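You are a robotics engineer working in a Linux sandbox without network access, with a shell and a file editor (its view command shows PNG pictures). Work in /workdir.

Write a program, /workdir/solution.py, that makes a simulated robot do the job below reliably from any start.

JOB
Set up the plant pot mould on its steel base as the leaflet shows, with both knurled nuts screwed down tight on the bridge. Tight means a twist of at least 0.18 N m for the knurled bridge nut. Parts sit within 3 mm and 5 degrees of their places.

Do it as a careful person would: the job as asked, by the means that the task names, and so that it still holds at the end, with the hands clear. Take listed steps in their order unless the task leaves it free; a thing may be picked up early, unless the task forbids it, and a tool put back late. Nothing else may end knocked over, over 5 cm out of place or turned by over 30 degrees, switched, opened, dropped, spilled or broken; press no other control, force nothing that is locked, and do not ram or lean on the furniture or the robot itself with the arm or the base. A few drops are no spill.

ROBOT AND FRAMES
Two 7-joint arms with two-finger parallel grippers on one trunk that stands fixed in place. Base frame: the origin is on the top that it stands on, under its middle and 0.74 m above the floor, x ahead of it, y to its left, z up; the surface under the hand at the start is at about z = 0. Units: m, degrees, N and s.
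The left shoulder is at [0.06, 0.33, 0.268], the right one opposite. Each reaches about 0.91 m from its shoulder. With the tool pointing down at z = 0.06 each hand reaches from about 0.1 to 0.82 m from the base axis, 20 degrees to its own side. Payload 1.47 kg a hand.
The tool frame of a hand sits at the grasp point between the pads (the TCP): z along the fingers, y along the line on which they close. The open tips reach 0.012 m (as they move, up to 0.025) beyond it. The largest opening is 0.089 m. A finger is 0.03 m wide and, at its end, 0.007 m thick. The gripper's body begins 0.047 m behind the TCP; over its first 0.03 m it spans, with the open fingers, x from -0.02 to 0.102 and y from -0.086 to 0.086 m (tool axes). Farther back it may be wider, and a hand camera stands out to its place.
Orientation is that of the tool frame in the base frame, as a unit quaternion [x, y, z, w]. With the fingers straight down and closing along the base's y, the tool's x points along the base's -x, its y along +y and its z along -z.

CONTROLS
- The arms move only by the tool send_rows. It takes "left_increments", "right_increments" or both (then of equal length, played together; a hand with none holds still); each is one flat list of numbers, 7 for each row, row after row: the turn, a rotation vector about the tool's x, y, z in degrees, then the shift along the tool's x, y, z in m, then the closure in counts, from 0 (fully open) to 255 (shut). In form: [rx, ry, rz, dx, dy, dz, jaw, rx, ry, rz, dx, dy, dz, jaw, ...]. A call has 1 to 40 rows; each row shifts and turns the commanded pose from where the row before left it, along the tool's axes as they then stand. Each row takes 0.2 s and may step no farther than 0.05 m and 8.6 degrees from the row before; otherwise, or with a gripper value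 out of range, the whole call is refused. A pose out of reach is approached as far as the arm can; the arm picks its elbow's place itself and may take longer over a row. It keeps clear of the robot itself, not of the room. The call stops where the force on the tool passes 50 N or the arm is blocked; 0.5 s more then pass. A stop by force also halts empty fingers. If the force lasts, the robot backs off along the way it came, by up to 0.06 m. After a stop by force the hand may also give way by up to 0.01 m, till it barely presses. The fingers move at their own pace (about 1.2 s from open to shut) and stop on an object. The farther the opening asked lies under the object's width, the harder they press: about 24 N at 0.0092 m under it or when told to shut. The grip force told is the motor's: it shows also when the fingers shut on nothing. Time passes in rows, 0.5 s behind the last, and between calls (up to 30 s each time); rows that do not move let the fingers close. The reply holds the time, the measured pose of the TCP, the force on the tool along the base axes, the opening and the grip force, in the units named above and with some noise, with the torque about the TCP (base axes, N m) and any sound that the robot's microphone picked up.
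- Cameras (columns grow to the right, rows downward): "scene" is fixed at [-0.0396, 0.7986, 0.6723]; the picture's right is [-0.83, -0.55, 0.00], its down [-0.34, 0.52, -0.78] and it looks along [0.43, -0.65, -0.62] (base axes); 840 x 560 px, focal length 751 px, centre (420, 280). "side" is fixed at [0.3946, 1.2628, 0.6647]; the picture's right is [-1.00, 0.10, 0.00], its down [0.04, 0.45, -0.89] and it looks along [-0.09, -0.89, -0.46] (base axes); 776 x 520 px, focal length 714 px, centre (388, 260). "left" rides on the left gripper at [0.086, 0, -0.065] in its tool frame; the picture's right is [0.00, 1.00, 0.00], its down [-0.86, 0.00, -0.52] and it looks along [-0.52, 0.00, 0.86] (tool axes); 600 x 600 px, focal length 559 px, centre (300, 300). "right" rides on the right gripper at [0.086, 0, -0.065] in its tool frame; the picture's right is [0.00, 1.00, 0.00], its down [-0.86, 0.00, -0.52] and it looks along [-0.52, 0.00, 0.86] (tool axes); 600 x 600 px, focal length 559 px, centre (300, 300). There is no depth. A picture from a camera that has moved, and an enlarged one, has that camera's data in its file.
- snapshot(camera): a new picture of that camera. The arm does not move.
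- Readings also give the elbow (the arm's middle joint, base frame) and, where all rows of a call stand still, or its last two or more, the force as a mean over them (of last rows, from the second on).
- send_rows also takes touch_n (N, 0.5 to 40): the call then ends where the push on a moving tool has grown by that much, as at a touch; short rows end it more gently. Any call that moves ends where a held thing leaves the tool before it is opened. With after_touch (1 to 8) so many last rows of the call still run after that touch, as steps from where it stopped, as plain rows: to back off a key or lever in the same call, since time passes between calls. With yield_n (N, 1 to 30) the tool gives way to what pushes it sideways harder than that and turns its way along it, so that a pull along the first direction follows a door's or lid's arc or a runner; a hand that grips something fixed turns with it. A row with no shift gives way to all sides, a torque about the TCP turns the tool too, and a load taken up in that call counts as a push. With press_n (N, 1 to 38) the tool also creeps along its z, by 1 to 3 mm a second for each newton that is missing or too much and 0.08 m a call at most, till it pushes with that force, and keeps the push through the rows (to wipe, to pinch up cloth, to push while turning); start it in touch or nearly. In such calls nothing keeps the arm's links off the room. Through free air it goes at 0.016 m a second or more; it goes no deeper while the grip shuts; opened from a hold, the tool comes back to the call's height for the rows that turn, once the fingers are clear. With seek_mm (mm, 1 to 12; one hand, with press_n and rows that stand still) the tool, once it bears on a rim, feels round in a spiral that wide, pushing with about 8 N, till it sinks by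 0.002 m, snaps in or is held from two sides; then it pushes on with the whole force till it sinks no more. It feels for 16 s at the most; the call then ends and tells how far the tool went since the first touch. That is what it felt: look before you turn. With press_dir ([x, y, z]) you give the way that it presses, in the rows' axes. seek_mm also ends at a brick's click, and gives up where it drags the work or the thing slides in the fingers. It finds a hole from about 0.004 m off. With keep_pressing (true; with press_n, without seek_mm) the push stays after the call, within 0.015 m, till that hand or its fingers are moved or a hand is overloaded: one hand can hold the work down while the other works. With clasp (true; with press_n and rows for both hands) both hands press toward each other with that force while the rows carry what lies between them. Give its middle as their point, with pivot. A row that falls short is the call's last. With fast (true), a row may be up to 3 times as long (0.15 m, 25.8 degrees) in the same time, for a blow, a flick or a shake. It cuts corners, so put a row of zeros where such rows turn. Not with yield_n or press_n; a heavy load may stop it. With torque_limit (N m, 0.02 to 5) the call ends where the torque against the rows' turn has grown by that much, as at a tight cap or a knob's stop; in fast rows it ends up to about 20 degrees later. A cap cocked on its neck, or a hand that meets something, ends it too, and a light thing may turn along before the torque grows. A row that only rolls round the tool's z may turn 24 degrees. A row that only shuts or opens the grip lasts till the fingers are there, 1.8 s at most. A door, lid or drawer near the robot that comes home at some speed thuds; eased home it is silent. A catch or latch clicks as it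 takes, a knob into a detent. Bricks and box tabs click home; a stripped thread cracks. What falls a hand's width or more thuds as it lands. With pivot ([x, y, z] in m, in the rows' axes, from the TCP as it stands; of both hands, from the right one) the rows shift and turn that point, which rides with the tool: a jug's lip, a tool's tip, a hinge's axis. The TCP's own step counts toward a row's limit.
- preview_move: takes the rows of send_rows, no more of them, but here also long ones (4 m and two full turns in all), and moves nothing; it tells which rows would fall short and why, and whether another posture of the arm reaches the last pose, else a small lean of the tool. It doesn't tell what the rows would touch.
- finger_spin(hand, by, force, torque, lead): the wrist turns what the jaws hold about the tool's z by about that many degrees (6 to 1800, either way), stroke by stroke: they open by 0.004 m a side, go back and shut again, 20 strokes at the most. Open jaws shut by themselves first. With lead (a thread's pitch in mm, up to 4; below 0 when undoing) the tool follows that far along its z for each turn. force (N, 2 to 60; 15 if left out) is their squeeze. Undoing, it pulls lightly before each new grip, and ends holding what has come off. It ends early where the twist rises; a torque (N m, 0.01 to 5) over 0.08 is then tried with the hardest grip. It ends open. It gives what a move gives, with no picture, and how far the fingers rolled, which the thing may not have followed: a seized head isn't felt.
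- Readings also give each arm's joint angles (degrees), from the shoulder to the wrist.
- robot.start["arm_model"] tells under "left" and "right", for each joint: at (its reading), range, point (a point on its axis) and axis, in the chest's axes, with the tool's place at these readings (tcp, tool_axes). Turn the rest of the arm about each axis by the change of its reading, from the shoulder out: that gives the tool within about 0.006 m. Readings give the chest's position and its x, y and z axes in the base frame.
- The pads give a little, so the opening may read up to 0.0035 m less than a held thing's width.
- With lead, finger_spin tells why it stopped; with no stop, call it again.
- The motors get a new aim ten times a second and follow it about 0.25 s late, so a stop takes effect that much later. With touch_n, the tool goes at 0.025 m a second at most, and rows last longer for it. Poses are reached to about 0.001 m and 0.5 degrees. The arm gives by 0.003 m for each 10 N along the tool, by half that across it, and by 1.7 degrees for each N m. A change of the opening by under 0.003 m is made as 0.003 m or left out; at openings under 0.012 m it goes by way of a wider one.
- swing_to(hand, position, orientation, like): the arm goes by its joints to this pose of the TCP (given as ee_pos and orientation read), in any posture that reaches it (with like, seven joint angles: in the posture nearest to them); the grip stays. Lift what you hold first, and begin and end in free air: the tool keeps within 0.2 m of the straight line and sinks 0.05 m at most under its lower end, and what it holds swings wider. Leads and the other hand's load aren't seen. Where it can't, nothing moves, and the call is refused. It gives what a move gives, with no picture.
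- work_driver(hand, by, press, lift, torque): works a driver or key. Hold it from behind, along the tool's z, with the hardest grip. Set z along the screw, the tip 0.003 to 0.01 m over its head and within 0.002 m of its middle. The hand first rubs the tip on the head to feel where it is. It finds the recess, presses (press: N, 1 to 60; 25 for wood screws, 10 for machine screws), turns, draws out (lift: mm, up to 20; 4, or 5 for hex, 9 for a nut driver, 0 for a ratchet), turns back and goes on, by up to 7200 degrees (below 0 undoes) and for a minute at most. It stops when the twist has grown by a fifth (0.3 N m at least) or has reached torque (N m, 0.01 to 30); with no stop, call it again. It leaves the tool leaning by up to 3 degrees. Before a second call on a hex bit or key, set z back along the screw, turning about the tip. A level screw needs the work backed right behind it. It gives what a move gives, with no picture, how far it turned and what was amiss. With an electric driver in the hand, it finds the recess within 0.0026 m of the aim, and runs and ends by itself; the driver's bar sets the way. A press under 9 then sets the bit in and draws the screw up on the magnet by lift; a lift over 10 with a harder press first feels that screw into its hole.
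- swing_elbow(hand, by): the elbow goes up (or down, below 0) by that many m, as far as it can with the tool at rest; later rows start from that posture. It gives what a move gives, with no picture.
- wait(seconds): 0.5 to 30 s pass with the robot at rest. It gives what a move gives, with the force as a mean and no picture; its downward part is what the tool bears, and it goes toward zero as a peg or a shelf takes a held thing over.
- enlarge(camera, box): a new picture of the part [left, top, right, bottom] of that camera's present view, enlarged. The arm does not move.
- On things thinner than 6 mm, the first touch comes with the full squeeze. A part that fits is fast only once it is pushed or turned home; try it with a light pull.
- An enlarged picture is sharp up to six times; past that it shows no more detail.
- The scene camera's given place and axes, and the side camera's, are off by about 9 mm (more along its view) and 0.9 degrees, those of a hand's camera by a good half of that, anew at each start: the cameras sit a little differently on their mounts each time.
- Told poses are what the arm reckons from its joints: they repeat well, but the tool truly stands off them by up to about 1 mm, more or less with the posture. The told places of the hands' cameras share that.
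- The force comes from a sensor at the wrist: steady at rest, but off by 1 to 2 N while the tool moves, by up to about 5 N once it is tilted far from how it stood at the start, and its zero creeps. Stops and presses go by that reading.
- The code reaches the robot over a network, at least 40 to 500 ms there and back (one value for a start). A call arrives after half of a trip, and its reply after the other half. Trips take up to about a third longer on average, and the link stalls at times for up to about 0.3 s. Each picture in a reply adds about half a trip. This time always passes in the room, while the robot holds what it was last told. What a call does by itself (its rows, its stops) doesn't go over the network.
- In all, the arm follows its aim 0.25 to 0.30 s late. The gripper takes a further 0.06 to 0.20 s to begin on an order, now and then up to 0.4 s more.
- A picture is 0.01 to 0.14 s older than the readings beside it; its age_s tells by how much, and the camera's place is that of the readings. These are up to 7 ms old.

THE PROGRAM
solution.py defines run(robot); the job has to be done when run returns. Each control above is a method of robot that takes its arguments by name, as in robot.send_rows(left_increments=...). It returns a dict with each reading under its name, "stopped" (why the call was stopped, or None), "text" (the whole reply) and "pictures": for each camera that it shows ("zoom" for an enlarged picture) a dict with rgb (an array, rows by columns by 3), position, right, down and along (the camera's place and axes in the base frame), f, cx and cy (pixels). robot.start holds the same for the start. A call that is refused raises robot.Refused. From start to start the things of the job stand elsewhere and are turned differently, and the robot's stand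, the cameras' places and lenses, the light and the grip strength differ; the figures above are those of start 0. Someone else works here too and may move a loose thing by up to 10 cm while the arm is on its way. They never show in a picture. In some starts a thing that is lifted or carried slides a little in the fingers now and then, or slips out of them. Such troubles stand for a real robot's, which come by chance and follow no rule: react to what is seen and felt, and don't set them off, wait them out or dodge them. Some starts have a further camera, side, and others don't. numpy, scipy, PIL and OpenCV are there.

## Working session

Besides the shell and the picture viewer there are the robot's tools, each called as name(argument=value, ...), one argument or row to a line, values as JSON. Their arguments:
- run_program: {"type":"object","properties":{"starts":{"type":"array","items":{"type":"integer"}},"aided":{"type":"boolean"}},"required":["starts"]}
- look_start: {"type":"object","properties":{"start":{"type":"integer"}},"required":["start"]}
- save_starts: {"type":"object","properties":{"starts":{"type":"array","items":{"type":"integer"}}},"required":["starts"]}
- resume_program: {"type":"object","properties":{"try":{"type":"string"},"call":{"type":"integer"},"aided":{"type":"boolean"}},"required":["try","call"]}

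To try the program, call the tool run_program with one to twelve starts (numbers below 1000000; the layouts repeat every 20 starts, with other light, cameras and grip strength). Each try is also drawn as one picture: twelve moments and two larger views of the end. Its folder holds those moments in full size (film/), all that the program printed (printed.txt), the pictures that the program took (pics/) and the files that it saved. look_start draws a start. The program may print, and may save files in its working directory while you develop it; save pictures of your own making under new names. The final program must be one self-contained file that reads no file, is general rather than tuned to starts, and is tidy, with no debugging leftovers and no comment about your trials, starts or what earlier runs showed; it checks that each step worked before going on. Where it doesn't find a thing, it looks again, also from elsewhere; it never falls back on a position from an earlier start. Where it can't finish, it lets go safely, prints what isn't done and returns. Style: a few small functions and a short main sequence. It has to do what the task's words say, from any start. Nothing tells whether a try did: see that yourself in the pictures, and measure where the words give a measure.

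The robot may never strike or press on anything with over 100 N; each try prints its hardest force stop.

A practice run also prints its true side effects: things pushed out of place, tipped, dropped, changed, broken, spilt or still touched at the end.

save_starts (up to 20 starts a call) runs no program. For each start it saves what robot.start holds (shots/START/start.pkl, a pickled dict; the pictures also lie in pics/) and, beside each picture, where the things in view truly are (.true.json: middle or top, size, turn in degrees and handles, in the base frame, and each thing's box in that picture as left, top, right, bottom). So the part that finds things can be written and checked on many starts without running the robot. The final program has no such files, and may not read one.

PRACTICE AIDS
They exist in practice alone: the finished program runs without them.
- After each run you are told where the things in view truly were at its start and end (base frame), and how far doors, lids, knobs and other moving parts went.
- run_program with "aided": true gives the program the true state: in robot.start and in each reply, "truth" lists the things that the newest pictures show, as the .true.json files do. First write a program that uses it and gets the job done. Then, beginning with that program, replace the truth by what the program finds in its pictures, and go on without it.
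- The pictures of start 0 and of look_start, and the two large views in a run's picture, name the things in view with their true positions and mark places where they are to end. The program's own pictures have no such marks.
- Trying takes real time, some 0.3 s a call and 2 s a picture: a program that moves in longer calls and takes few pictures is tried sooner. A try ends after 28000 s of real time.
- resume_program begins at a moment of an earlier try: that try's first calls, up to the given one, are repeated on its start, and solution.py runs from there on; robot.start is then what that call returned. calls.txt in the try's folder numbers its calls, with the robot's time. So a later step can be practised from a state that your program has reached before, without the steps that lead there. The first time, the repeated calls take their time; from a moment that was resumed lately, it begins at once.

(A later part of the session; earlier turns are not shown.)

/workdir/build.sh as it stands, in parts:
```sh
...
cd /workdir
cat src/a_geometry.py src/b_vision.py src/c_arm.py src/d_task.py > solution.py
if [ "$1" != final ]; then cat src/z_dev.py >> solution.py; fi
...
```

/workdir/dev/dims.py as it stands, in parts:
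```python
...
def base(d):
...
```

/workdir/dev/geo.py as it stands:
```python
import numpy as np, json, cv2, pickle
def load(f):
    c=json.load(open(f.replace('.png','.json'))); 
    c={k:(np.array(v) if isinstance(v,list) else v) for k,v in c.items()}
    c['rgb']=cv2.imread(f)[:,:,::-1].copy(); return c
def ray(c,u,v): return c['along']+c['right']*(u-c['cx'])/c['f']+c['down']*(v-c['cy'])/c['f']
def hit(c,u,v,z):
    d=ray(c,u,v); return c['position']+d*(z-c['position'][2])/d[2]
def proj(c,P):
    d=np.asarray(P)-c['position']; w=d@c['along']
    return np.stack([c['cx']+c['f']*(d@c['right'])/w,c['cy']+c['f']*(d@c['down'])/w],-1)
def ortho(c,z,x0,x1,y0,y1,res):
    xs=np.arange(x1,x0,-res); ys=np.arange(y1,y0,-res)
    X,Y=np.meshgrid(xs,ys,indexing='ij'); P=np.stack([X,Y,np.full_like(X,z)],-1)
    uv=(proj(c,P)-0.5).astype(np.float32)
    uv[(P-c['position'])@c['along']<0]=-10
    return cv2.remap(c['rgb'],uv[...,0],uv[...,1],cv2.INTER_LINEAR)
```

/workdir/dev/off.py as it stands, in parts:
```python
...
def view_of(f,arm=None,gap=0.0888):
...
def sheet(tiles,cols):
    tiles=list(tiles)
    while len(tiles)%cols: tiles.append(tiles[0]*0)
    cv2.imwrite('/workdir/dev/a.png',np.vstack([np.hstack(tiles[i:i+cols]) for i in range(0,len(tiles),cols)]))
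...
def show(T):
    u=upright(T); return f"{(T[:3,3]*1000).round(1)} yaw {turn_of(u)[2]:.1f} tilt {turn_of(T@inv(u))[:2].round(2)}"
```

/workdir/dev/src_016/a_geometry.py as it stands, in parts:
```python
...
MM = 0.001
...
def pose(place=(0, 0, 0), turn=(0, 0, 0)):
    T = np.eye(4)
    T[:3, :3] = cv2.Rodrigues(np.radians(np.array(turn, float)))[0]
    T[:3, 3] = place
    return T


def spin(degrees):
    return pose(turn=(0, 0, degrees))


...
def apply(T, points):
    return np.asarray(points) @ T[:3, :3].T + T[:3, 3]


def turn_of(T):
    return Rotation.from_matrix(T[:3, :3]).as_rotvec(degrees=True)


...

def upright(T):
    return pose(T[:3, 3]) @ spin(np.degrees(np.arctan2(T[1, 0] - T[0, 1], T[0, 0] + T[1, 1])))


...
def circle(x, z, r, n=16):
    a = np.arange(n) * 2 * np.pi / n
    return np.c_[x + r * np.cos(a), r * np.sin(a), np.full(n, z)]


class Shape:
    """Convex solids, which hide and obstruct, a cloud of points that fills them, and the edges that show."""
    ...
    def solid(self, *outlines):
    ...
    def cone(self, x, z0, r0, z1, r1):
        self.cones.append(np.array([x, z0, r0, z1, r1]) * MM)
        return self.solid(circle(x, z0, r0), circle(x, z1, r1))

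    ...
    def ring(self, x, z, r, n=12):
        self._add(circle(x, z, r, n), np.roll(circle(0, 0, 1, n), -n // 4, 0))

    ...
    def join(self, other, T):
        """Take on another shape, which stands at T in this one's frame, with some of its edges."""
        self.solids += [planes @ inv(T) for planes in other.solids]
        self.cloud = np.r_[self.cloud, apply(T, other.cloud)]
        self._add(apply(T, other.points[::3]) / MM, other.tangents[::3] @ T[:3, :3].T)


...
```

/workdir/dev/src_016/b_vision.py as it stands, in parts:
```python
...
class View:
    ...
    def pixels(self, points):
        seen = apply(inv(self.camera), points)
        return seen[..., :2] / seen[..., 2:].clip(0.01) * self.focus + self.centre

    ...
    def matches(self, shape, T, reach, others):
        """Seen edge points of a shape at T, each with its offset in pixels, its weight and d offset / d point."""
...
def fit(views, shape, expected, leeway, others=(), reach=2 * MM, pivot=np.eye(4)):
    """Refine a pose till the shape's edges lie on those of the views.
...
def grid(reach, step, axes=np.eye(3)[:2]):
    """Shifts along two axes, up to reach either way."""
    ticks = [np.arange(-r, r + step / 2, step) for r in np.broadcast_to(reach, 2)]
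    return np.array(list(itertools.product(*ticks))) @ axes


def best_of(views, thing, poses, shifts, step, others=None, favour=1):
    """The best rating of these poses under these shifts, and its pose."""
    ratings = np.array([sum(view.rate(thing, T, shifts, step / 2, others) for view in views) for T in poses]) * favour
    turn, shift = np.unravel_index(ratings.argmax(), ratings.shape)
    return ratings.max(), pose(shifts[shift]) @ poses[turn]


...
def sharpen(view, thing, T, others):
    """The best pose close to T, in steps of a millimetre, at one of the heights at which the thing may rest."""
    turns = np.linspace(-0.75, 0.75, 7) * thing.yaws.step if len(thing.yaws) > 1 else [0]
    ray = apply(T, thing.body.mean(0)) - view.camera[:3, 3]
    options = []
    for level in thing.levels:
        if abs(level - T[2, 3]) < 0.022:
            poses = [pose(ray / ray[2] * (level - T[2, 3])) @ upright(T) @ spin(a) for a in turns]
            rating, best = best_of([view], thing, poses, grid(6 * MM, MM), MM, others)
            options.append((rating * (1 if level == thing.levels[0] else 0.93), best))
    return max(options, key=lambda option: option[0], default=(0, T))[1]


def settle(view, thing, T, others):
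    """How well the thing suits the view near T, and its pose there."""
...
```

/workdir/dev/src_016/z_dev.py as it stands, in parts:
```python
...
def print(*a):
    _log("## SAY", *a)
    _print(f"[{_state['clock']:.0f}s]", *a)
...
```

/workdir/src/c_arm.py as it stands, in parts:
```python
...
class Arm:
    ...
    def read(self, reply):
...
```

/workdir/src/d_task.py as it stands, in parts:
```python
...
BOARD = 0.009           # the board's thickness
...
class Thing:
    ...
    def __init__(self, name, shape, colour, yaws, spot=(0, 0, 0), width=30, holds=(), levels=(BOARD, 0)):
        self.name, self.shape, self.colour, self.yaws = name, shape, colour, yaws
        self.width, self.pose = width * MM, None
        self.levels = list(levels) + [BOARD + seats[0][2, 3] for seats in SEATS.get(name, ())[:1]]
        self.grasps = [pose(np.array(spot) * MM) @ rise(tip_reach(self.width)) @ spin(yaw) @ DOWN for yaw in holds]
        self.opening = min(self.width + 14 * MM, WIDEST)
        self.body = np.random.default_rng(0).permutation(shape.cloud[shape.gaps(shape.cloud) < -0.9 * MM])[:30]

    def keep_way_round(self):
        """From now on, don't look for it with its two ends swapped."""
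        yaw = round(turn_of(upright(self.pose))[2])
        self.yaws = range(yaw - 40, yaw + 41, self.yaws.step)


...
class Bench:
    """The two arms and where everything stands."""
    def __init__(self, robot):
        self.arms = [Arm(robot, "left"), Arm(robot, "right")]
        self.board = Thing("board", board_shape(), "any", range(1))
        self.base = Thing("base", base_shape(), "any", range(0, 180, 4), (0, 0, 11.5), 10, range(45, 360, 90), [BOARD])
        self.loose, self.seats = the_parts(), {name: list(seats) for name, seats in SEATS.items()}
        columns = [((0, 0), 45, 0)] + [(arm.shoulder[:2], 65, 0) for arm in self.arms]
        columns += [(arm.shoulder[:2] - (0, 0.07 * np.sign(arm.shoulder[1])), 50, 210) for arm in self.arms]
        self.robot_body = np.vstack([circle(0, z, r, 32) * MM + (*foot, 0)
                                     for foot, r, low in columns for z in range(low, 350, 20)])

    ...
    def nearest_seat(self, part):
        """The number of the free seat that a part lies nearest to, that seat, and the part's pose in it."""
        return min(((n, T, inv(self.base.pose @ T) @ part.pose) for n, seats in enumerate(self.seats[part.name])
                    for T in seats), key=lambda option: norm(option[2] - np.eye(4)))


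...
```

```bash
cd /workdir && grep -n "view \|#  find base\|#  find nut NOT" runs/023_start38/log.txt | cut -c1-150 | sed -n 12,24p; grep -n "view \|#  find base" runs/023_start38/log.txt | cut -c1-150 | awk -F: '$1>780 && $1<1000'; grep "settle.*base" runs/023_start38/log.txt | sed -n 1,80p | cut -c1-170; ls runs/023_start38 | grep -v "^v"; cat runs/023_start38/printed.txt | tail -30 | cut -c1-250
```

```text
158:[73s 61r] view 12 right tool [293.5 -80.4 150.3] yaw 106.8 tilt [-0.16 -0.02] gap 88.8
182:[79s 67r] view 13 right tool [293.8 -80.1 150. ] yaw -133.3 tilt [-0.01 -0.26] gap 88.8
200:[85s 73r] view 14 right tool [293.6 -80.  149.7] yaw -13.2 tilt [0.24 0.09] gap 88.8
218:[96s 82r] view 15 left tool [470.1 420.1 329.5] yaw -179.9 tilt [ 0.11 -0.11] gap 88.8
221:[99s 85r] view 16 left tool [469.6 180.6 330.2] yaw -179.9 tilt [ 0.11 -0.11] gap 88.8
225:[106s 88r] view 17 right tool [ 470.2 -151.3  329.6] yaw 179.9 tilt [ 0.11 -0.11] gap 88.8
228:[109s 91r] view 18 right tool [469.7  58.5 329.9] yaw 179.9 tilt [ 0.11 -0.11] gap 88.8
248:[109s 153r] #  find base [177.7 239.2   8.7] yaw 92.4 tilt [-0.31  0.09]
365:[150s 201r] view 19 right tool [177.7 239.3 269.7] yaw 47.2 tilt [-0.5   0.28] gap 24.0
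371:[158s 205r] view 20 right tool [181.3 242.6 151.4] yaw 46.7 tilt [ 0. -0.] gap 24.0
385:[185s 227r] view 21 left tool [469.6 420.  329.9] yaw -179.9 tilt [0.11 0.  ] gap 88.8
388:[189s 230r] view 22 left tool [470.  180.9 330. ] yaw -179.9 tilt [0.11 0.  ] gap 88.8
393:[197s 237r] view 23 right tool [ 470.5 -149.9  329.6] yaw -179.9 tilt [-0.11  0.11] gap 88.8
789:[451s 477r] view 48 right tool [430.  116.  270.1] yaw -90.0 tilt [0.32 0.  ] gap 37.5
795:[462s 483r] view 49 right tool [430.1 115.6  66.7] yaw -90.0 tilt [-0.16 -0.16] gap 37.5
807:[476s 498r] view 50 right tool [147.8 147.3 168.2] yaw -82.8 tilt [-0.15 -2.77] gap 24.0
816:[481s 504r] view 51 right tool [182.2 151.7 149.1] yaw -82.8 tilt [-0.15 -2.77] gap 24.0
830:[491s 515r] view 52 right tool [183.6 152.  161.8] yaw -82.3 tilt [-0.43 -3.28] gap 37.5
843:[501s 522r] view 53 left tool [469.9 421.3 330. ] yaw -179.9 tilt [ 0.   -0.11] gap 88.8
846:[504s 524r] view 54 left tool [469.8 180.9 330. ] yaw -179.9 tilt [ 0.11 -0.11] gap 88.8
851:[513s 530r] view 55 right tool [ 469.6 -150.2  329.5] yaw 179.8 tilt [-0.11  0.23] gap 88.8
854:[516s 532r] view 56 right tool [469.6  59.9 330.1] yaw 179.8 tilt [-0.11  0.23] gap 88.8
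874:[516s 553r] #  find base [187.3 152.9   9. ] yaw 96.8 tilt [ 0.15 -0.44]
916:[544s 568r] view 57 right tool [333.2  26.5 270.1] yaw -119.9 tilt [0.1  0.06] gap 41.6
922:[555s 574r] view 58 right tool [333.8  25.7  57.5] yaw -119.9 tilt [0.1  0.06] gap 41.6
934:[567s 586r] view 59 right tool [195.2  78.7 171.6] yaw -113.3 tilt [-0.23 -0.7 ] gap 28.1
952:[591s 603r] view 60 left tool [469.7 421.2 330.2] yaw 179.9 tilt [-0.11 -0.11] gap 88.8
955:[594s 606r] view 61 left tool [469.2 181.  330.3] yaw 179.9 tilt [-0.   -0.11] gap 88.8
960:[604s 611r] view 62 right tool [ 469.8 -149.8  329.6] yaw 179.8 tilt [ 0.11 -0.  ] gap 88.8
963:[608s 614r] view 63 right tool [470.   59.7 329.8] yaw 179.8 tilt [ 0.11 -0.  ] gap 88.8
983:[608s 636r] #  find base [187.9 152.7   9.1] yaw 97.0 tilt [ 0.01 -0.5 ]
[109s 150r]    settle v16 base q 0.56 [177.7 239.2   8.7] yaw 92.4 tilt [-0.31  0.09] by [-0.7  2.3 -0.3  0.1  0.3  0.4]
[109s 150r]    settle v18 base q 0.63 [178.7 243.5   9. ] yaw 90.9 tilt [ 0.38 -0.15] by [ 3.5  1.2 -0.  -0.2 -0.4 -1.1]
[109s 151r]    settle v15 base q 0.59 [180.4 238.6   9. ] yaw 91.9 tilt [-0.29 -0.09] by [-1.4 -0.3  0.  -0.1  0.3 -0.1]
[109s 152r]    settle v18 base q 0.25 [195.1 240.5   9. ] yaw 80.0 tilt [-0.2   0.07] by [ 0.5 -0.   0.   0.   0.2 -0. ]
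[109s 152r]    settle v16 base q 0.13 [205.  240.    9.1] yaw 107.9 tilt [0.05 0.02] by [-0.   0.   0.1  0.  -0.1 -0.1]
[109s 153r]    settle v15 base q 0.18 [194.9 240.7   8.9] yaw 100.0 tilt [-0.27 -0.08] by [ 0.7  0.  -0.1 -0.   0.3  0. ]
[150s 201r]    settle v19 base q 0.47 [180.6 242.4   9.2] yaw 91.2 tilt [-0.04 -0.43] by [ 3.  -3.1  0.5 -0.5 -0.2 -1.3]
[158s 206r]    settle v20 base q 0.44 [181.  242.3   9.3] yaw 91.1 tilt [ 0.09 -0.58] by [-0.1 -0.3  0.1 -0.2 -0.1 -0. ]
[200s 257r]    settle v22 base q 0.61 [187.8 148.6   8.8] yaw 97.9 tilt [-0.31  0.08] by [-1.   2.5 -0.2  0.1  0.3 -2.1]
[200s 257r]    settle v24 base q 0.58 [187.4 152.7   9. ] yaw 97.1 tilt [-0.03  0.15] by [ 4.   7.   0.   0.2  0.  -2.9]
[200s 258r]    settle v22 base q 0.18 [205.2 149.7   8.9] yaw 84.1 tilt [0.1  0.05] by [-0.3 -0.2 -0.1  0.1 -0.1  0.1]
[200s 258r]    settle v22 base q 0.19 [200.  152.9   9. ] yaw 109.0 tilt [ 0.12 -0.07] by [-0.1  5.4  0.  -0.1 -0.1 -3. ]
[200s 258r]    settle v24 base q 0.11 [205.1 160.1   9. ] yaw 115.9 tilt [-0.04  0.01] by [ 0.1 -0.1 -0.   0.   0.  -0.1]
[200s 258r]    settle v24 base q 0.19 [212.1 164.9   9. ] yaw 120.9 tilt [-0.02  0.06] by [ 1.4  2.6 -0.   0.1 -0.   0.9]
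[259s 316r]    settle v27 base q 0.59 [189.  152.1   8.8] yaw 97.3 tilt [-0.02 -1.23] by [ 3.3 -1.7  0.  -1.3 -0.1 -0.6]
[264s 322r]    settle v28 base q 0.52 [188.9 152.2   9.1] yaw 97.3 tilt [-0.11 -1.33] by [ 0.   0.1  0.3 -0.1  0.1 -0. ]
[270s 328r]    settle v29 base q 0.58 [188.7 152.    9.2] yaw 97.3 tilt [-0.09 -1.33] by [-0.1  0.2  0.1 -0.  -0.  -0. ]
[278s 336r]    settle v30 base q 0.72 [188.9 152.    8.7] yaw 97.3 tilt [-0.14 -1.55] by [-0.  -0.1 -0.6 -0.2  0.1  0. ]
[312s 363r]    settle v33 base q 0.55 [189.2 152.    8.6] yaw 97.4 tilt [-0.21 -2.24] by [-0.  -0.3 -0.  -0.7  0.2  0.1]
[317s 369r]    settle v34 base q 0.73 [189.5 152.    8.9] yaw 97.5 tilt [-0.17 -2.49] by [-0.1 -0.3  0.3 -0.3  0.   0. ]
[322s 375r]    settle v35 base q 0.50 [189.5 152.1   8.9] yaw 97.4 tilt [-0.21 -2.59] by [ 0.1  0.  -0.  -0.1  0.1 -0. ]
[331s 383r]    settle v36 base q 0.65 [189.7 152.    8.8] yaw 97.4 tilt [-0.19 -2.61] by [-0.1 -0.2 -0.1 -0.  -0.  -0. ]
[367s 409r]    settle v39 base q 0.51 [189.8 152.1   9. ] yaw 97.8 tilt [-0.12 -2.74] by [ 0.1 -0.1  0.2 -0.1 -0.1  0.4]
[373s 415r]    settle v40 base q 0.49 [189.9 152.4   8.7] yaw 98.1 tilt [ 0.14 -2.64] by [ 0.3 -0.2 -0.3  0.1 -0.3  0.3]
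[384s 425r]    settle v41 base q 0.59 [190.1 152.6   8.8] yaw 98.1 tilt [ 0.18 -2.63] by [ 0.1 -0.2  0.   0.  -0.  -0. ]
[421s 454r]    settle v44 base q 0.52 [189.9 152.1   9. ] yaw 97.5 tilt [ 0.07 -2.79] by [-0.4  0.3  0.2 -0.1  0.1 -0.6]
[427s 459r]    settle v45 base q 0.65 [189.8 152.    9. ] yaw 97.3 tilt [-0.02 -2.83] by [-0.1  0.1 -0.  -0.   0.1 -0.2]
[432s 464r]    settle v46 base q 0.66 [189.8 151.7   9. ] yaw 97.3 tilt [-0.07 -2.81] by [-0.3 -0.   0.   0.   0.  -0. ]
[441s 471r]    settle v47 base q 0.66 [189.9 151.8   9. ] yaw 97.3 tilt [-0.06 -2.83] by [ 0.1 -0.1 -0.  -0.  -0.   0. ]
[476s 499r]    settle v50 base q 0.55 [189.8 151.8   8.8] yaw 97.2 tilt [-0.1 -2.9] by [ 0.   0.  -0.1 -0.1  0.1 -0.1]
[481s 504r]    settle v51 base q 0.54 [189.5 151.8   9. ] yaw 97.2 tilt [-0.11 -2.94] by [ 0.   0.3  0.1 -0.   0.   0. ]
[491s 515r]    settle v52 base q 0.59 [189.4 151.9   8.8] yaw 97.2 tilt [-0.16 -2.8 ] by [ 0.1  0.1 -0.2  0.1  0.  -0.1]
[516s 552r]    settle v54 base q 0.53 [188.1 148.6   9.1] yaw 98.2 tilt [-0.35 -0.48] by [-1.1  2.1  0.1 -0.4  0.4  0.2]
[516s 552r]    settle v56 base q 0.61 [187.3 152.9   9. ] yaw 96.8 tilt [ 0.15 -0.44] by [-2.4 -2.   0.  -0.5 -0.1 -1.2]
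[516s 552r]    settle v56 base q 0.16 [200.1 155.    9. ] yaw 86.0 tilt [-0.01  0.01] by [ 0.  -0.1  0.   0.   0.  -0. ]
[516s 553r]    settle v54 base q 0.12 [204.9 145.1   9.1] yaw 113.9 tilt [-0.   -0.04] by [ 0.1  0.   0.1 -0.   0.  -0.1]
[516s 553r]    settle v56 base q 0.14 [210. 150.   9.] yaw 78.0 tilt [ 0.02 -0.  ] by [-0. -0. -0. -0. -0.  0.]
[516s 553r]    settle v56 base q 0.04 [459.8  79.9   9. ] yaw 90.1 tilt [ 0.04 -0.04] by [-0.1  0.2 -0.  -0.  -0.   0.1]
[567s 587r]    settle v59 base q 0.26 [187.4 152.8   8.9] yaw 96.8 tilt [ 0.2  -0.59] by [-0.1 -0.1 -0.1 -0.1 -0.  -0. ]
[608s 635r]    settle v61 base q 0.57 [187.5 148.9   9.1] yaw 97.9 tilt [-0.15 -0.47] by [-0.8  2.6  0.1 -0.4  0.2  0.9]
[608s 635r]    settle v63 base q 0.61 [187.9 152.7   9.1] yaw 97.0 tilt [ 0.01 -0.5 ] by [ 2.9  1.7  0.1 -0.5  0.1  0. ]
[608s 635r]    settle v61 base q 0.22 [187.4 150.9   9.1] yaw 104.2 tilt [0.15 0.1 ] by [ 3.2 -8.9  0.1  0.1 -0.2 -4.8]
[608s 636r]    settle v63 base q 0.12 [160. 155.   9.] yaw 77.0 tilt [ 0.01 -0.02] by [ 0. -0.  0. -0. -0. -0.]
[608s 636r]    settle v61 base q 0.13 [204.9 155.2   9. ] yaw 117.0 tilt [-0.08 -0.01] by [ 0.2 -0.1  0.   0.   0.1  0. ]
[608s 636r]    settle v61 base q 0.10 [160.1 150.3   8.9] yaw 77.0 tilt [-0.08  0.05] by [ 0.3 -0.  -0.1  0.   0.1 -0. ]
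[662s 673r]    settle v66 base q 0.26 [188.4 152.4   9.1] yaw 97.1 tilt [-0.02 -0.57] by [-0.3 -0.4 -0.  -0.1  0.   0. ]
[703s 720r]    settle v68 base q 0.53 [188.1 148.9   9.1] yaw 98.1 tilt [-0.23 -0.45] by [-0.8  2.   0.1 -0.4  0.3  1.1]
[703s 721r]    settle v70 base q 0.61 [187.8 152.9   9.1] yaw 96.8 tilt [ 0.16 -0.46] by [ 3.2  1.6  0.1 -0.5 -0.1 -4.2]
[703s 721r]    settle v70 base q 0.19 [198.2 153.3   9. ] yaw 88.4 tilt [ 0.03 -0.02] by [-1.8  1.6 -0.  -0.  -0.   3.4]
[703s 721r]    settle v70 base q 0.12 [184.9 159.8   9. ] yaw 77.0 tilt [ 0.03 -0.01] by [-0.2  0.  -0.  -0.  -0.   0. ]
[703s 722r]    settle v70 base q 0.15 [189.9 139.9   9.1] yaw 121.0 tilt [-0.   -0.06] by [-0.   0.1  0.1 -0.   0.  -0. ]
[703s 722r]    settle v70 base q 0.03 [460.1  95.    9. ] yaw 89.0 tilt [-0.01  0.01] by [ 0.  -0.1 -0.   0.   0.   0. ]
[758s 758r]    settle v73 base q 0.23 [187.6 152.9   9.1] yaw 96.7 tilt [ 0.11 -0.6 ] by [ 0.1  0.2 -0.1 -0.1  0.1 -0.1]
[796s 803r]    settle v75 base q 0.54 [187.8 148.8   9.1] yaw 97.8 tilt [-0.18 -0.42] by [-0.9  2.3  0.1 -0.4  0.2  0.8]
[796s 803r]    settle v77 base q 0.56 [188.  152.9   9.1] yaw 96.9 tilt [ 0.05 -0.45] by [ 3.1  1.6  0.1 -0.5  0.  -0.1]
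[796s 804r]    settle v77 base q 0.12 [205.1 155.1   8.9] yaw 113.0 tilt [-0.09  0.04] by [ 0.1 -0.2 -0.1  0.1  0.1 -0. ]
[796s 804r]    settle v77 base q 0.14 [170.  154.9   9. ] yaw 81.0 tilt [0.03 0.01] by [-0.1 -0.  -0.   0.  -0.   0. ]
[796s 804r]    settle v77 base q 0.13 [184.8 159.9   9.1] yaw 77.0 tilt [ 0.03 -0.06] by [-0.2  0.1  0.1 -0.  -0.   0. ]
[796s 805r]    settle v75 base q 0.10 [199.9 155.3   9. ] yaw 81.0 tilt [-0.06 -0.  ] by [ 0.3  0.1 -0.  -0.   0.1 -0. ]
[852s 838r]    settle v80 base q 0.24 [188.5 151.9   9.3] yaw 96.5 tilt [-0.25  0.01] by [ 3.  -1.   0.2  0.4  0.  -1.3]
[893s 881r]    settle v82 base q 0.58 [187.6 148.7   9. ] yaw 98.1 tilt [-0.27 -0.47] by [-0.9  2.6  0.  -0.4  0.3  0.1]
[893s 882r]    settle v84 base q 0.57 [187.7 152.9   9.2] yaw 96.8 tilt [ 0.12 -0.49] by [-2.4 -2.4  0.2 -0.5 -0.1 -1.2]
[893s 882r]    settle v84 base q 0.39 [187.7 152.9   9. ] yaw 95.5 tilt [-0.02 -0.38] by [-2.1  7.3  0.  -0.4  0.   5.5]
[893s 882r]    settle v82 base q 0.13 [204.9 145.2   9.1] yaw 113.9 tilt [-0.06 -0.02] by [ 0.2 -0.   0.1  0.   0.1 -0.1]
[893s 883r]    settle v84 base q 0.16 [190.  139.8   9. ] yaw 121.9 tilt [0.06 0.01] by [-0.2  0.1 -0.  -0.  -0.1 -0.1]
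[893s 883r]    settle v84 base q 0.05 [459.9  79.9   9. ] yaw 90.1 tilt [ 0.04 -0.03] by [-0.1  0.1 -0.  -0.  -0.   0.1]
[947s 917r]    settle v87 base q 0.27 [188.4 151.8   9.3] yaw 96.5 tilt [-0.21 -0.22] by [ 2.9 -1.3  0.3  0.2 -0.1 -1.6]
[951s 921r]    settle v88 base q 0.31 [188.7 151.8   9. ] yaw 96.6 tilt [-0.23 -0.24] by [-0.  -0.3 -0.2 -0.   0.   0.1]
[1119s 1068r]    settle v91 base q 0.22 [186.4 152.1   9. ] yaw 95.7 tilt [-0.29  0.09] by [ 0.6  2.3 -0.1  0.3  0.  -0.9]
[1141s 1095r]    settle v93 base q 0.54 [187.4 148.7   9.1] yaw 98.0 tilt [-0.16 -0.52] by [-0.9  2.7  0.1 -0.5  0.2 -0. ]
[1141s 1096r]    settle v95 base q 0.56 [187.6 152.9   9.2] yaw 96.8 tilt [ 0.09 -0.54] by [-2.4 -2.3  0.2 -0.6 -0.  -1.2]
[1141s 1096r]    settle v95 base q 0.23 [188.5 153.8   9. ] yaw 90.0 tilt [-0.02 -0.13] by [-1.6  6.4 -0.  -0.1  0.   4. ]
[1141s 1096r]    settle v93 base q 0.12 [205.  145.2   8.9] yaw 113.9 tilt [-0.08  0.02] by [ 0.2 -0.1 -0.1  0.   0.1 -0.1]
[1141s 1096r]    settle v93 base q 0.12 [180.  155.2   9. ] yaw 82.0 tilt [-0.09 -0.02] by [ 0.2  0.1 -0.  -0.   0.1 -0. ]
[1141s 1097r]    settle v95 base q 0.15 [210.1 155.2   9. ] yaw 114.0 tilt [-0.    0.05] by [ 0.1 -0.2 -0.   0.  -0.  -0. ]
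[1222s 1157r]    settle v105 base q 0.58 [187.3 148.8   9.2] yaw 97.8 tilt [-0.08 -0.52] by [-1.5 -2.1  0.2 -0.5  0.2 -0.2]
[1222s 1158r]    settle v107 base q 0.52 [187.6 152.5   9.2] yaw 96.7 tilt [ 0.18 -0.56] by [ 2.8  2.1  0.2 -0.6 -0.1 -1.3]
[1222s 1158r]    settle v107 base q 0.11 [199.9 154.8   9. ] yaw 82.0 tilt [ 0.04 -0.01] by [-0.2  0.  -0.  -0.  -0.   0. ]
[1222s 1158r]    settle v105 base q 0.12 [205.1 145.3   8.9] yaw 113.9 tilt [-0.06  0.05] by [ 0.3 -0.2 -0.1  0.1  0.  -0.1]
[1222s 1158r]    settle v107 base q 0.18 [169.9 140.2   9.1] yaw 122.0 tilt [-0.06 -0.03] by [ 0.2 -0.1  0.1  0.   0.1  0. ]
calls.txt
film
film.png
fits.pkl
log.txt
pics
printed.txt
solution.py
[491s] Looking again: the left arm can't swing to [0.36 0.54 0.33]: it found no way there; nothing moved.
[567s] Looking again: the base isn't where it was.
[662s] Looking again: the base isn't where it was.
[758s] Looking again: the base isn't where it was.
[852s] Looking again: the base isn't where it was.
[1119s] Looking again: the base isn't where it was.
[1200s] Looking again: the nut can't be seen.
[1281s] Looking again: the nut can't be seen.
[1363s] Looking again: the nut can't be seen.
[1444s] Looking again: the nut can't be seen.
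[1520s] Looking again: the nut can't be seen.
[1598s] Looking again: the nut can't be seen.
[1603s] Not done: nut, nut
```

```bash
cd /workdir && mkdir -p dev/src_023 && cp src/*.py dev/src_023/ && python3 - <<'E'
import re
def sub(f,a,b,n=1):
    s=open(f).read(); assert s.count(a)==n,(f,a,s.count(a)); open(f,'w').write(s.replace(a,b))
sub('src/a_geometry.py','''def upright(T):
    return pose(T[:3, 3]) @ spin(np.degrees(np.arctan2(T[1, 0] - T[0, 1], T[0, 0] + T[1, 1])))
''','''def yaw_of(T):
    return np.degrees(np.arctan2(T[1, 0] - T[0, 1], T[0, 0] + T[1, 1]))


def upright(T):
    return pose(T[:3, 3]) @ spin(yaw_of(T))
''')
sub('src/b_vision.py','''    """The best pose close to T, in steps of a millimetre, at one of the heights at which the thing may rest."""''',
'''    """The best pose close to T, in steps of a millimetre, at one of the heights and leans at which the thing may rest."""''')
sub('src/b_vision.py','''    for level in thing.levels:
        if abs(level - T[2, 3]) < 0.022:
            poses = [pose(ray / ray[2] * (level - T[2, 3])) @ upright(T) @ spin(a) for a in turns]
            rating, best = best_of([view], thing, poses, grid(6 * MM, MM), MM, others)
            options.append((rating * (1 if level == thing.levels[0] else 0.93), best))
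''','''    for level, lean in itertools.product(thing.levels, thing.leans):
        if abs(level - T[2, 3]) < 0.022:
            resting = pose(T[:3, 3] + ray / ray[2] * (level - T[2, 3]), (0, lean, 0))
            rating, best = best_of([view], thing, [resting @ spin(yaw_of(T) + a) for a in turns], grid(6 * MM, MM), MM, others)
            options.append((rating * (1 if level == thing.levels[0] and not lean else 0.93), best))
''')
sub('src/d_task.py','''        self.width, self.pose = width * MM, None
''','''        self.width, self.pose, self.leans = width * MM, None, [0]
''')
sub('src/d_task.py','''        yaw = round(turn_of(upright(self.pose))[2])''','''        yaw = round(yaw_of(self.pose))''')
sub('src/d_task.py','''        self.loose, self.seats =''','''        self.base.leans = (0, -1.5, -3, -4.5)      # it may hang over the board's near edge
        self.loose, self.seats =''')
E
cat > dev/t20.py <<'E'
from off import *
def bench_at(folder, upto):
    st=pickle.load(open('/workdir/shots/0/start.pkl','rb'))
    class R: start=st
    bench=Bench(R)
    F=pickle.load(open(f'/workdir/runs/{folder}/fits.pkl','rb'))
    last={}
    for f in F:
        if f['view']>upto: break
        if f.get('held'): continue
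        while f['name']=='base' and len(bench.base.shape.solids)<f['solids']:
            part=bench.loose[0]
            bench.base.pose,part.pose=last['base'],last[part.name]
            number,seat,error=bench.nearest_seat(part)
            bench.base.shape.join(part.shape,seat); bench.loose.remove(part); del bench.seats[part.name][number]
        if f['name']=='base' or f['T'][2,3]>(0.05 if f['name']=='bridge' else 0.015): last[f['name']]=f['T']
    bench.base.pose=last['base']
    return bench
if __name__=='__main__':
    for folder,n in [('023_start38',k) for k in (22,24,27,54,56,59,66,87,91)]+[('023_start12',k) for k in (16,18,21,22,30)]+[('023_start15',k) for k in (16,22,24,27,28)]:
        b=bench_at(folder,n); v=view_of(f'/workdir/runs/{folder}/v{n:03d}.pkl')
        F=[f for f in pickle.load(open(f'/workdir/runs/{folder}/fits.pkl','rb')) if f['view']==n and f['name']=='base']
        if not F: continue
        f=max(F,key=lambda f:f['q'])
        t0=time.time(); q,T=settle(v,b.base,upright(f['expected']),[])
        print(folder,n,'old %.2f'%f['q'],show(f['T']),'new %.2f'%q,show(T),'%.1fs'%(time.time()-t0))
E
cd dev && python3 t20.py
```

```text
023_start38 22 old 0.61 [187.8 148.6   8.8] yaw 97.9 tilt [-0.31  0.08] new 0.61 [187.8 148.6   8.8] yaw 97.9 tilt [-0.31  0.08] 0.3s
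023_start38 24 old 0.58 [187.4 152.7   9. ] yaw 97.1 tilt [-0.03  0.15] new 0.58 [187.4 152.7   9. ] yaw 97.1 tilt [-0.03  0.15] 0.3s
023_start38 27 old 0.59 [189.  152.1   8.8] yaw 97.3 tilt [-0.02 -1.23] new 0.66 [189.7 152.2   8.8] yaw 97.4 tilt [-0.06 -2.63] 0.3s
023_start38 54 old 0.53 [188.1 148.6   9.1] yaw 98.2 tilt [-0.35 -0.48] new 0.53 [188.1 148.6   9.1] yaw 98.2 tilt [-0.35 -0.48] 0.6s
023_start38 56 old 0.61 [187.3 152.9   9. ] yaw 96.8 tilt [ 0.15 -0.44] new 0.61 [187.3 152.9   9. ] yaw 96.8 tilt [ 0.15 -0.44] 0.5s
023_start38 59 old 0.26 [187.4 152.8   8.9] yaw 96.8 tilt [ 0.2  -0.59] new 0.50 [190.  152.2   8.9] yaw 97.4 tilt [-0.13 -2.78] 0.5s
023_start38 66 old 0.26 [188.4 152.4   9.1] yaw 97.1 tilt [-0.02 -0.57] new 0.58 [189.8 152.2   8.8] yaw 97.4 tilt [-0.08 -2.76] 0.4s
023_start38 87 old 0.27 [188.4 151.8   9.3] yaw 96.5 tilt [-0.21 -0.22] new 0.53 [189.8 152.    8.8] yaw 97.4 tilt [-0.02 -2.78] 0.4sTraceback (most recent call last):
  File "/workdir/dev/t20.py", line 21, in <module>
    b=bench_at(folder,n); v=view_of(f'/workdir/runs/{folder}/v{n:03d}.pkl')
  File "/workdir/dev/t20.py", line 17, in bench_at
    bench.base.pose=last['base']
                    ~~~~^^^^^^^^
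KeyError: 'base'
```

```bash
cd /workdir && grep "view \|## \|#  hold" runs/024_start14/log.txt | cut -c1-140 | head -40; grep "view \|## \|#  hold" runs/023_start12/log.txt | cut -c1-140 | tail -24
```

```text
[1397s 822r] view 1 left tool [470.1 420.4 330. ] yaw 180.0 tilt [0.   0.11] gap 88.8
[1400s 825r] view 2 left tool [470.3 181.2 329.8] yaw 180.0 tilt [0.   0.11] gap 88.8
[1406s 829r] view 3 right tool [ 470.8 -149.1  329.8] yaw 179.9 tilt [-0.   -0.11] gap 88.8
[1409s 832r] view 4 right tool [470.7  58.9 330.2] yaw 179.9 tilt [-0.   -0.11] gap 88.8
[1434s 861r] view 5 right tool [461.7  30.  160.2] yaw -18.4 tilt [-0.21  0.15] gap 88.8
[1439s 864r] view 6 right tool [461.6  29.6 159.9] yaw -138.1 tilt [0.07 0.15] gap 88.8
[1443s 867r] view 7 right tool [461.6  29.7 160.8] yaw 102.0 tilt [ 0.09 -0.07] gap 88.8
[1452s 873r] view 8 right tool [461.7  29.6 269.6] yaw -90.1 tilt [0.08 0.08] gap 41.5
[1463s 880r] view 9 right tool [460.7  31.2  58.6] yaw -90.1 tilt [0.08 0.08] gap 41.5
[1465s 881r] ## take nut right
[1477s 896r] view 10 right tool [140.6 150.5 171.3] yaw -104.3 tilt [ 0.21 -0.27] gap 27.6
[1477s 896r] #  hold v10 nut [ 0.1  1.5  2.  -0.1  0.   0. ] in tool [-1.6 -0.1  2.  -0.   0.1  0. ]
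[1480s 899r] view 11 right tool [142.4 152.2 151.1] yaw -104.8 tilt [ 0.05 -0.25] gap 27.6
[1480s 900r] #  hold v11 nut [ 0.1  1.   1.6 -0.5 -0.   0. ] in tool [-1.2 -0.1  1.6  0.   0.5  0. ]
[1488s 912r] ## in nut False (0, 0) [-0.3  0.1 13.6 -0.2 -0.  -0. ]
[1494s 920r] view 12 right tool [143.6 151.1 171.2] yaw -134.8 tilt [-0.51  0.04] gap 27.1
[1494s 920r] #  hold v12 nut [ 0.2  0.2  0.4 -2.7 -0.   0. ] in tool [-1.4 -0.2  0.4  0.   2.7  0. ]
[1497s 927r] view 13 right tool [141.5 151.3 149.7] yaw -134.5 tilt [-1.96  1.41] gap 27.1
[1497s 927r] #  hold v13 nut [ 0.2  0.1  0.4 -2.6 -0.   0. ] in tool [-1.3 -0.2  0.4  0.   2.6  0. ]
[1504s 946r] ## in nut False (0, 0) [ 0.1  0.5 15.2  0.1  0.   0. ]
[1510s 952r] view 14 right tool [141.1 151.7 169.6] yaw -134.7 tilt [-1.69  0.78] gap 27.1
[1510s 953r] #  hold v14 nut [ 0.1  1.   1.  -3.2 -0.   0. ] in tool [-2.4 -0.1  1.1  0.   3.2  0. ]
[1514s 956r] view 15 right tool [141.7 151.6 149.9] yaw -134.7 tilt [-2.62  1.51] gap 27.1
[1514s 956r] #  hold v15 nut [ 0.1  0.8  1.  -3.2 -0.   0. ] in tool [-2.3 -0.1  1.1  0.   3.2  0. ]
[1522s 967r] ## in nut False (1.5, 0) [-0.5  1.7 15.1 -0.2  0.2  0.2]
[1528s 973r] view 16 right tool [142.  151.8 169.9] yaw -135.1 tilt [-2.23  1.19] gap 27.1
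[1528s 974r] #  hold v16 nut [ 0.1  1.   0.9 -3.2 -0.   0. ] in tool [-2.4 -0.1  1.   0.   3.2  0. ]
[1531s 977r] view 17 right tool [141.7 151.5 149.5] yaw -134.6 tilt [-2.23  1.18] gap 27.1
[1531s 977r] #  hold v17 nut [ 0.1  0.9  0.9 -3.3 -0.   0. ] in tool [-2.4 -0.1  1.   0.   3.3  0. ]
[1539s 987r] ## in nut False (-1.5, 0) [ 0.1 -1.4 14.9  0.1 -0.1  0.1]
[1545s 993r] view 18 right tool [141.4 151.3 169.2] yaw -134.7 tilt [-2.21  1.44] gap 27.1
[1545s 994r] #  hold v18 nut [ 0.1  1.   0.9 -3.3  0.   0. ] in tool [-2.5 -0.1  1.  -0.   3.3  0. ]
[1548s 997r] view 19 right tool [141.9 151.3 149.6] yaw -134.7 tilt [-2.55  1.05] gap 27.1
[1548s 998r] #  hold v19 nut [ 0.2  0.9  0.9 -3.4 -0.   0. ] in tool [-2.4 -0.2  1.   0.   3.4  0. ]
[1556s 1009r] ## in nut False (0, 1.5) [-1.6 -1.  12.6 -0.1 -0.1  0. ]
[1562s 1015r] view 20 right tool [141.5 151.6 169. ] yaw -134.5 tilt [-2.4   0.98] gap 26.9
[1562s 1015r] #  hold v20 nut [ 0.1  1.  -0.7 -3.9  0.   0. ] in tool [-2.9 -0.1 -0.5 -0.   3.9  0. ]
[1565s 1018r] view 21 right tool [141.8 152.1 147.8] yaw -134.6 tilt [-2.63  2.13] gap 26.9
[1565s 1018r] #  hold v21 nut [ 0.1  0.1 -1.3 -4.6 -0.   0. ] in tool [-2.3 -0.1 -1.2  0.   4.6  0. ]
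[1572s 1029r] ## in nut False (0, -1.5) [ 1.6 -0.1 14.3  0.4  0.2 -0.1]
[383s 435r] view 46 left tool [249.  144.9 162.6] yaw 75.8 tilt [ 0. -0.] gap 37.6
[394s 444r] view 47 right tool [374.7 -57.  269.4] yaw -150.1 tilt [ 0.03 -0.11] gap 41.6
[405s 450r] view 48 right tool [374.  -56.5  58.6] yaw -150.1 tilt [ 0.03 -0.11] gap 41.6
[407s 452r] ## take nut right
[416s 461r] view 49 right tool [229.8  72.2 171.7] yaw -104.5 tilt [0.34 0.12] gap 27.2
[416s 462r] #  hold v49 nut [ 0.4  0.3  0.3  0.8 -1.3  0. ] in tool [ 0.2  0.   0.3 -0.  -1.5  0. ]
[419s 466r] view 50 right tool [231.3  71.5 150.9] yaw -103.6 tilt [1.42 0.24] gap 27.2
[419s 466r] #  hold v50 nut [ 0.3  0.3  0.3  0.8 -1.3 -0. ] in tool [ 0.3  0.   0.3 -0.  -1.5 -0. ]
[428s 478r] ## in nut True (0, 0) [ 0.4 -0.1  5.4  0.1  0.   0.2]
[437s 484r] view 51 right tool [231.5  72.2 269.8] yaw -113.1 tilt [-0.06  0.1 ] gap 40.5
[443s 488r] view 52 right tool [230.9  72.8 164.1] yaw -113.1 tilt [0.1  0.06] gap 43.1
[578s 613r] view 53 right tool [230.4  72.2 175.8] yaw -161.5 tilt [ 0.39 -0.98] gap 42.4
[586s 619r] view 54 right tool [ 398.2 -212.9  269.7] yaw -150.1 tilt [-0.11 -0.03] gap 42.4
[596s 625r] view 55 right tool [ 397.6 -212.7   58.5] yaw -150.0 tilt [-0.11 -0.03] gap 42.4
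[599s 626r] ## take nut right
[612s 641r] view 56 right tool [267.6 217.6 173.2] yaw -103.8 tilt [0.17 0.71] gap 27.9
[612s 641r] #  hold v56 nut [ 0.3  0.2 -0.1  0.  -0.   0. ] in tool [-0.3  0.  -0.1 -0.  -0.1  0. ]
[616s 645r] view 57 right tool [268.4 217.6 149.6] yaw -103.8 tilt [-0.19  0.43] gap 27.9
[616s 645r] #  hold v57 nut [ 0.3  0.3 -0.2  0.  -0.  -0. ] in tool [-0.4  0.1 -0.2 -0.  -0.  -0. ]
[624s 657r] ## in nut True (0, 0) [-2.   1.1  5.5  0.1  0.2 -0. ]
[633s 663r] view 58 right tool [267.1 217.8 269.7] yaw -110.8 tilt [0.28 0.2 ] gap 42.0
[640s 667r] view 59 right tool [268.2 217.5 164.7] yaw -110.7 tilt [ 0.48 -0.09] gap 42.0
[767s 794r] view 60 right tool [268.2 217.  177.9] yaw -151.8 tilt [0.33 1.03] gap 42.8
[773s 798r] ## SAY The mould is set up.
```

```bash
cd /workdir/dev && cat > t21.py <<'E'
from off import *
tiles=[]
for r,n,T in (('024_start14',9,(0.4607,0.0312,0.016)),('024_start14',10,None),('023_start12',48,(0.374,-0.0565,0.016)),('023_start12',49,None)):
    v=view_of(f'/workdir/runs/{r}/v{n:03d}.pkl')
    p=np.array(T) if T else apply(v.tool,(0,0,0.02))
    u=v.pixels(np.array([p]))[0].astype(int); h=80 if T else 100
    tiles.append(cv2.resize(v.rgb[u[1]-h:u[1]+h,u[0]-h:u[0]+h,::-1],(500,500),interpolation=cv2.INTER_CUBIC))
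sheet(tiles,2)
E
python3 t21.py
```

```text
(no output)
```

View /workdir/dev/a.png

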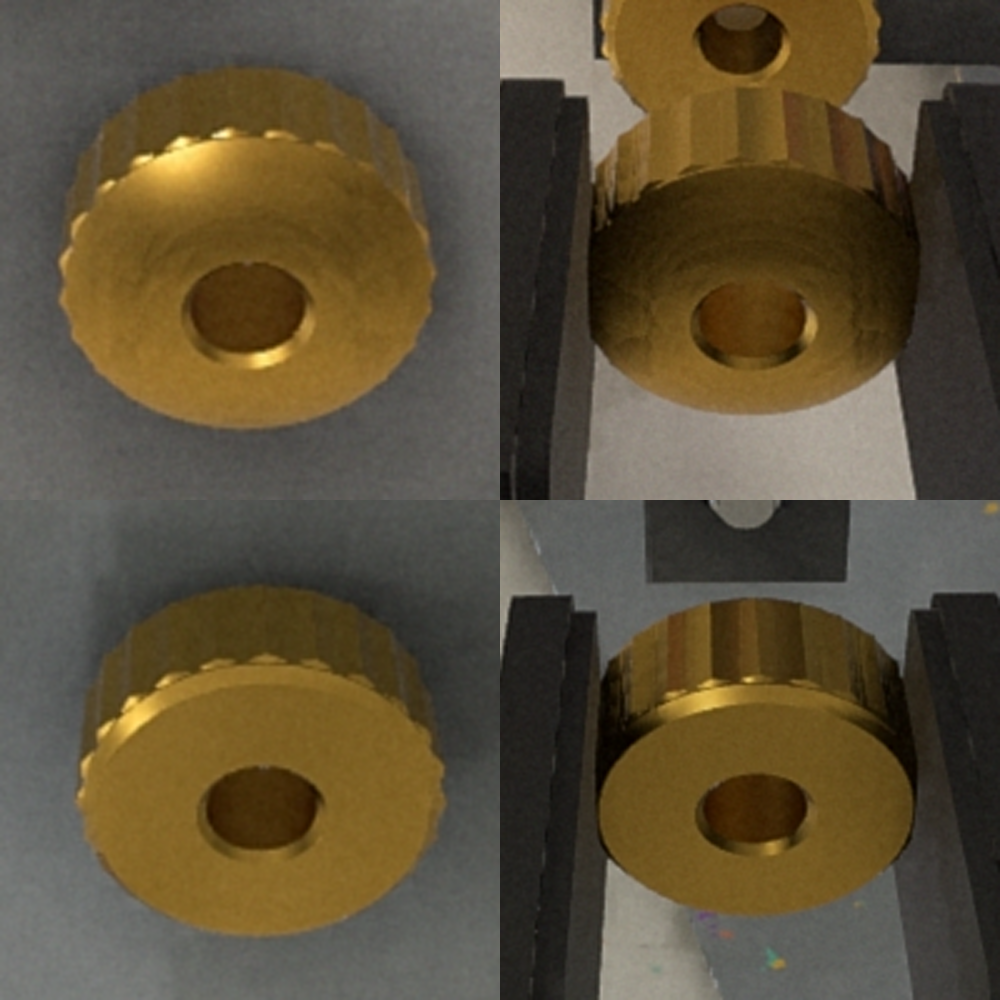

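```bash
cd /workdir/dev && cat > t22.py <<'E'
from off import *
FL=pose((0,0,0.014),(180,0,0))
sets={'up1':('027_start12',(46,47,48),(0.373,-0.056),np.eye(4)),'up2':('027_start12',(52,53,54),(0.397,-0.213),np.eye(4)),'flip':('024_start14',(5,6,7),(0.460,0.0305),FL),
 'flip9':('024_start14',(9,),(0.4607,0.0312),FL),'up48':('023_start12',(48,),(0.374,-0.0565),np.eye(4)),'up55':('023_start12',(55,),(0.3976,-0.2127),np.eye(4))}
def model(zl=3.0,zu=12.7,r=13.8):
    s=Shape().cone(0,zl,r,zu,r).solid(circle(0,zl,r-.3),circle(0,0,5.5)).solid(circle(0,zu,r-.3),circle(0,14,12.6))
    for z,rr,n in ((zl,r,32),(zu,r,32),(14,12.6,32),(13.3,4.2,16),(0.7,4.2,16)): s.ring(0,z,rr,n)
    return s
for k,(r,ns,xy,S) in sets.items():
    views=[view_of(f'/workdir/runs/{r}/v{n:03d}.pkl') for n in ns]
    T,sh=fit(views,model(),pose((*xy,BOARD))@S,[3,3,1 if len(ns)>1 else .2,.3,.3,1],reach=3*MM)
    print(k,(T[:3,3]*1000).round(1),sh)
    up=S[2,2]>0
    for name,z,rr in (('rim',12.7,13.8),('low',3,13.8))+((('cham',14,12.6),('hole',13.3,4.2),('hole2',14,5)) if up else (('hole',0.7,4.2),('hole2',0,5))):
        p=np.array([z,rr],float)
        for it in range(6):
            A=[];b=[];W=[]
            for v in views:
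                s=Shape(); s.solids=model(3.3,12.4,13.3).solids if rr>10 else [np.array([[0,0,1,1.]])]; s.ring(0,p[0],p[1],48)
                P,off,w,rates=v.matches(s,T,0.6*MM,[])
                L=apply(inv(T),P); rad=L*(1,1,0)/norm(L[:,:2],axis=1,keepdims=True)
                A.append(np.c_[rates@T[:3,2],(rates*(rad@T[:3,:3].T)).sum(1)]*MM); b.append(off); W.append(w)
            A=np.vstack(A);b=np.concatenate(b);W=np.concatenate(W)
            p+=np.linalg.solve(A.T*W@A+np.eye(2)*2,A.T*W@b)
        print('   ',name,p.round(2),'share %.2f'%(W>0.2).mean(),len(W))
E
python3 t22.py
```

```text
up1 [373.4 -55.8   8.9] 0.5312776291486797
    rim [12.51 14.12] share 0.88 144
    low [ 3.59 14.02] share 0.68 87
    cham [14.81 13.04] share 0.78 144
    hole [13.28  4.36] share 0.75 144
    hole2 [14.68  4.79] share 0.67 144
up2 [ 397.2 -213.     9. ] 0.43392175048005327
    rim [12.38 14.14] share 0.94 144
    low [ 2.89 13.89] share 0.70 83
    cham [14.62 13.03] share 0.54 144
    hole [13.16  4.34] share 0.94 144
    hole2 [14.72  4.91] share 0.53 144
flip [460.2  30.3  23.1] 0.4966633432752686
    rim [12.84 14.11] share 0.56 87
    low [ 3.64 14.23] share 0.92 144
    hole [1.28 4.35] share 0.81 144
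    hole2 [0.03 4.74] share 0.58 144
flip9 [459.9  31.2  23. ] 0.5778415529068631
    rim [12.07 14.05] share 0.86 28
    low [ 2.54 13.96] share 0.77 48
    hole [0.42 4.37] share 0.90 48
    hole2 [-0.58  4.99] share 0.92 48
up48 [373.8 -56.7   9. ] 0.4873285611761853
    rim [12.95 13.94] share 0.56 48
    low [ 3.23 14.1 ] share 0.57 28
    cham [14.08 12.84] share 0.52 48
    hole [13.24  4.28] share 0.62 48
    hole2 [13.99  4.9 ] share 0.54 48
up55 [ 397.1 -212.8    9. ] 0.42953550778333555
    rim [12.96 13.92] share 0.67 48
    low [ 3.06 14.03] share 0.71 28
    cham [14.08 12.85] share 0.56 48
    hole [13.22  4.35] share 0.83 48
    hole2 [13.99  4.89] share 0.79 48
```

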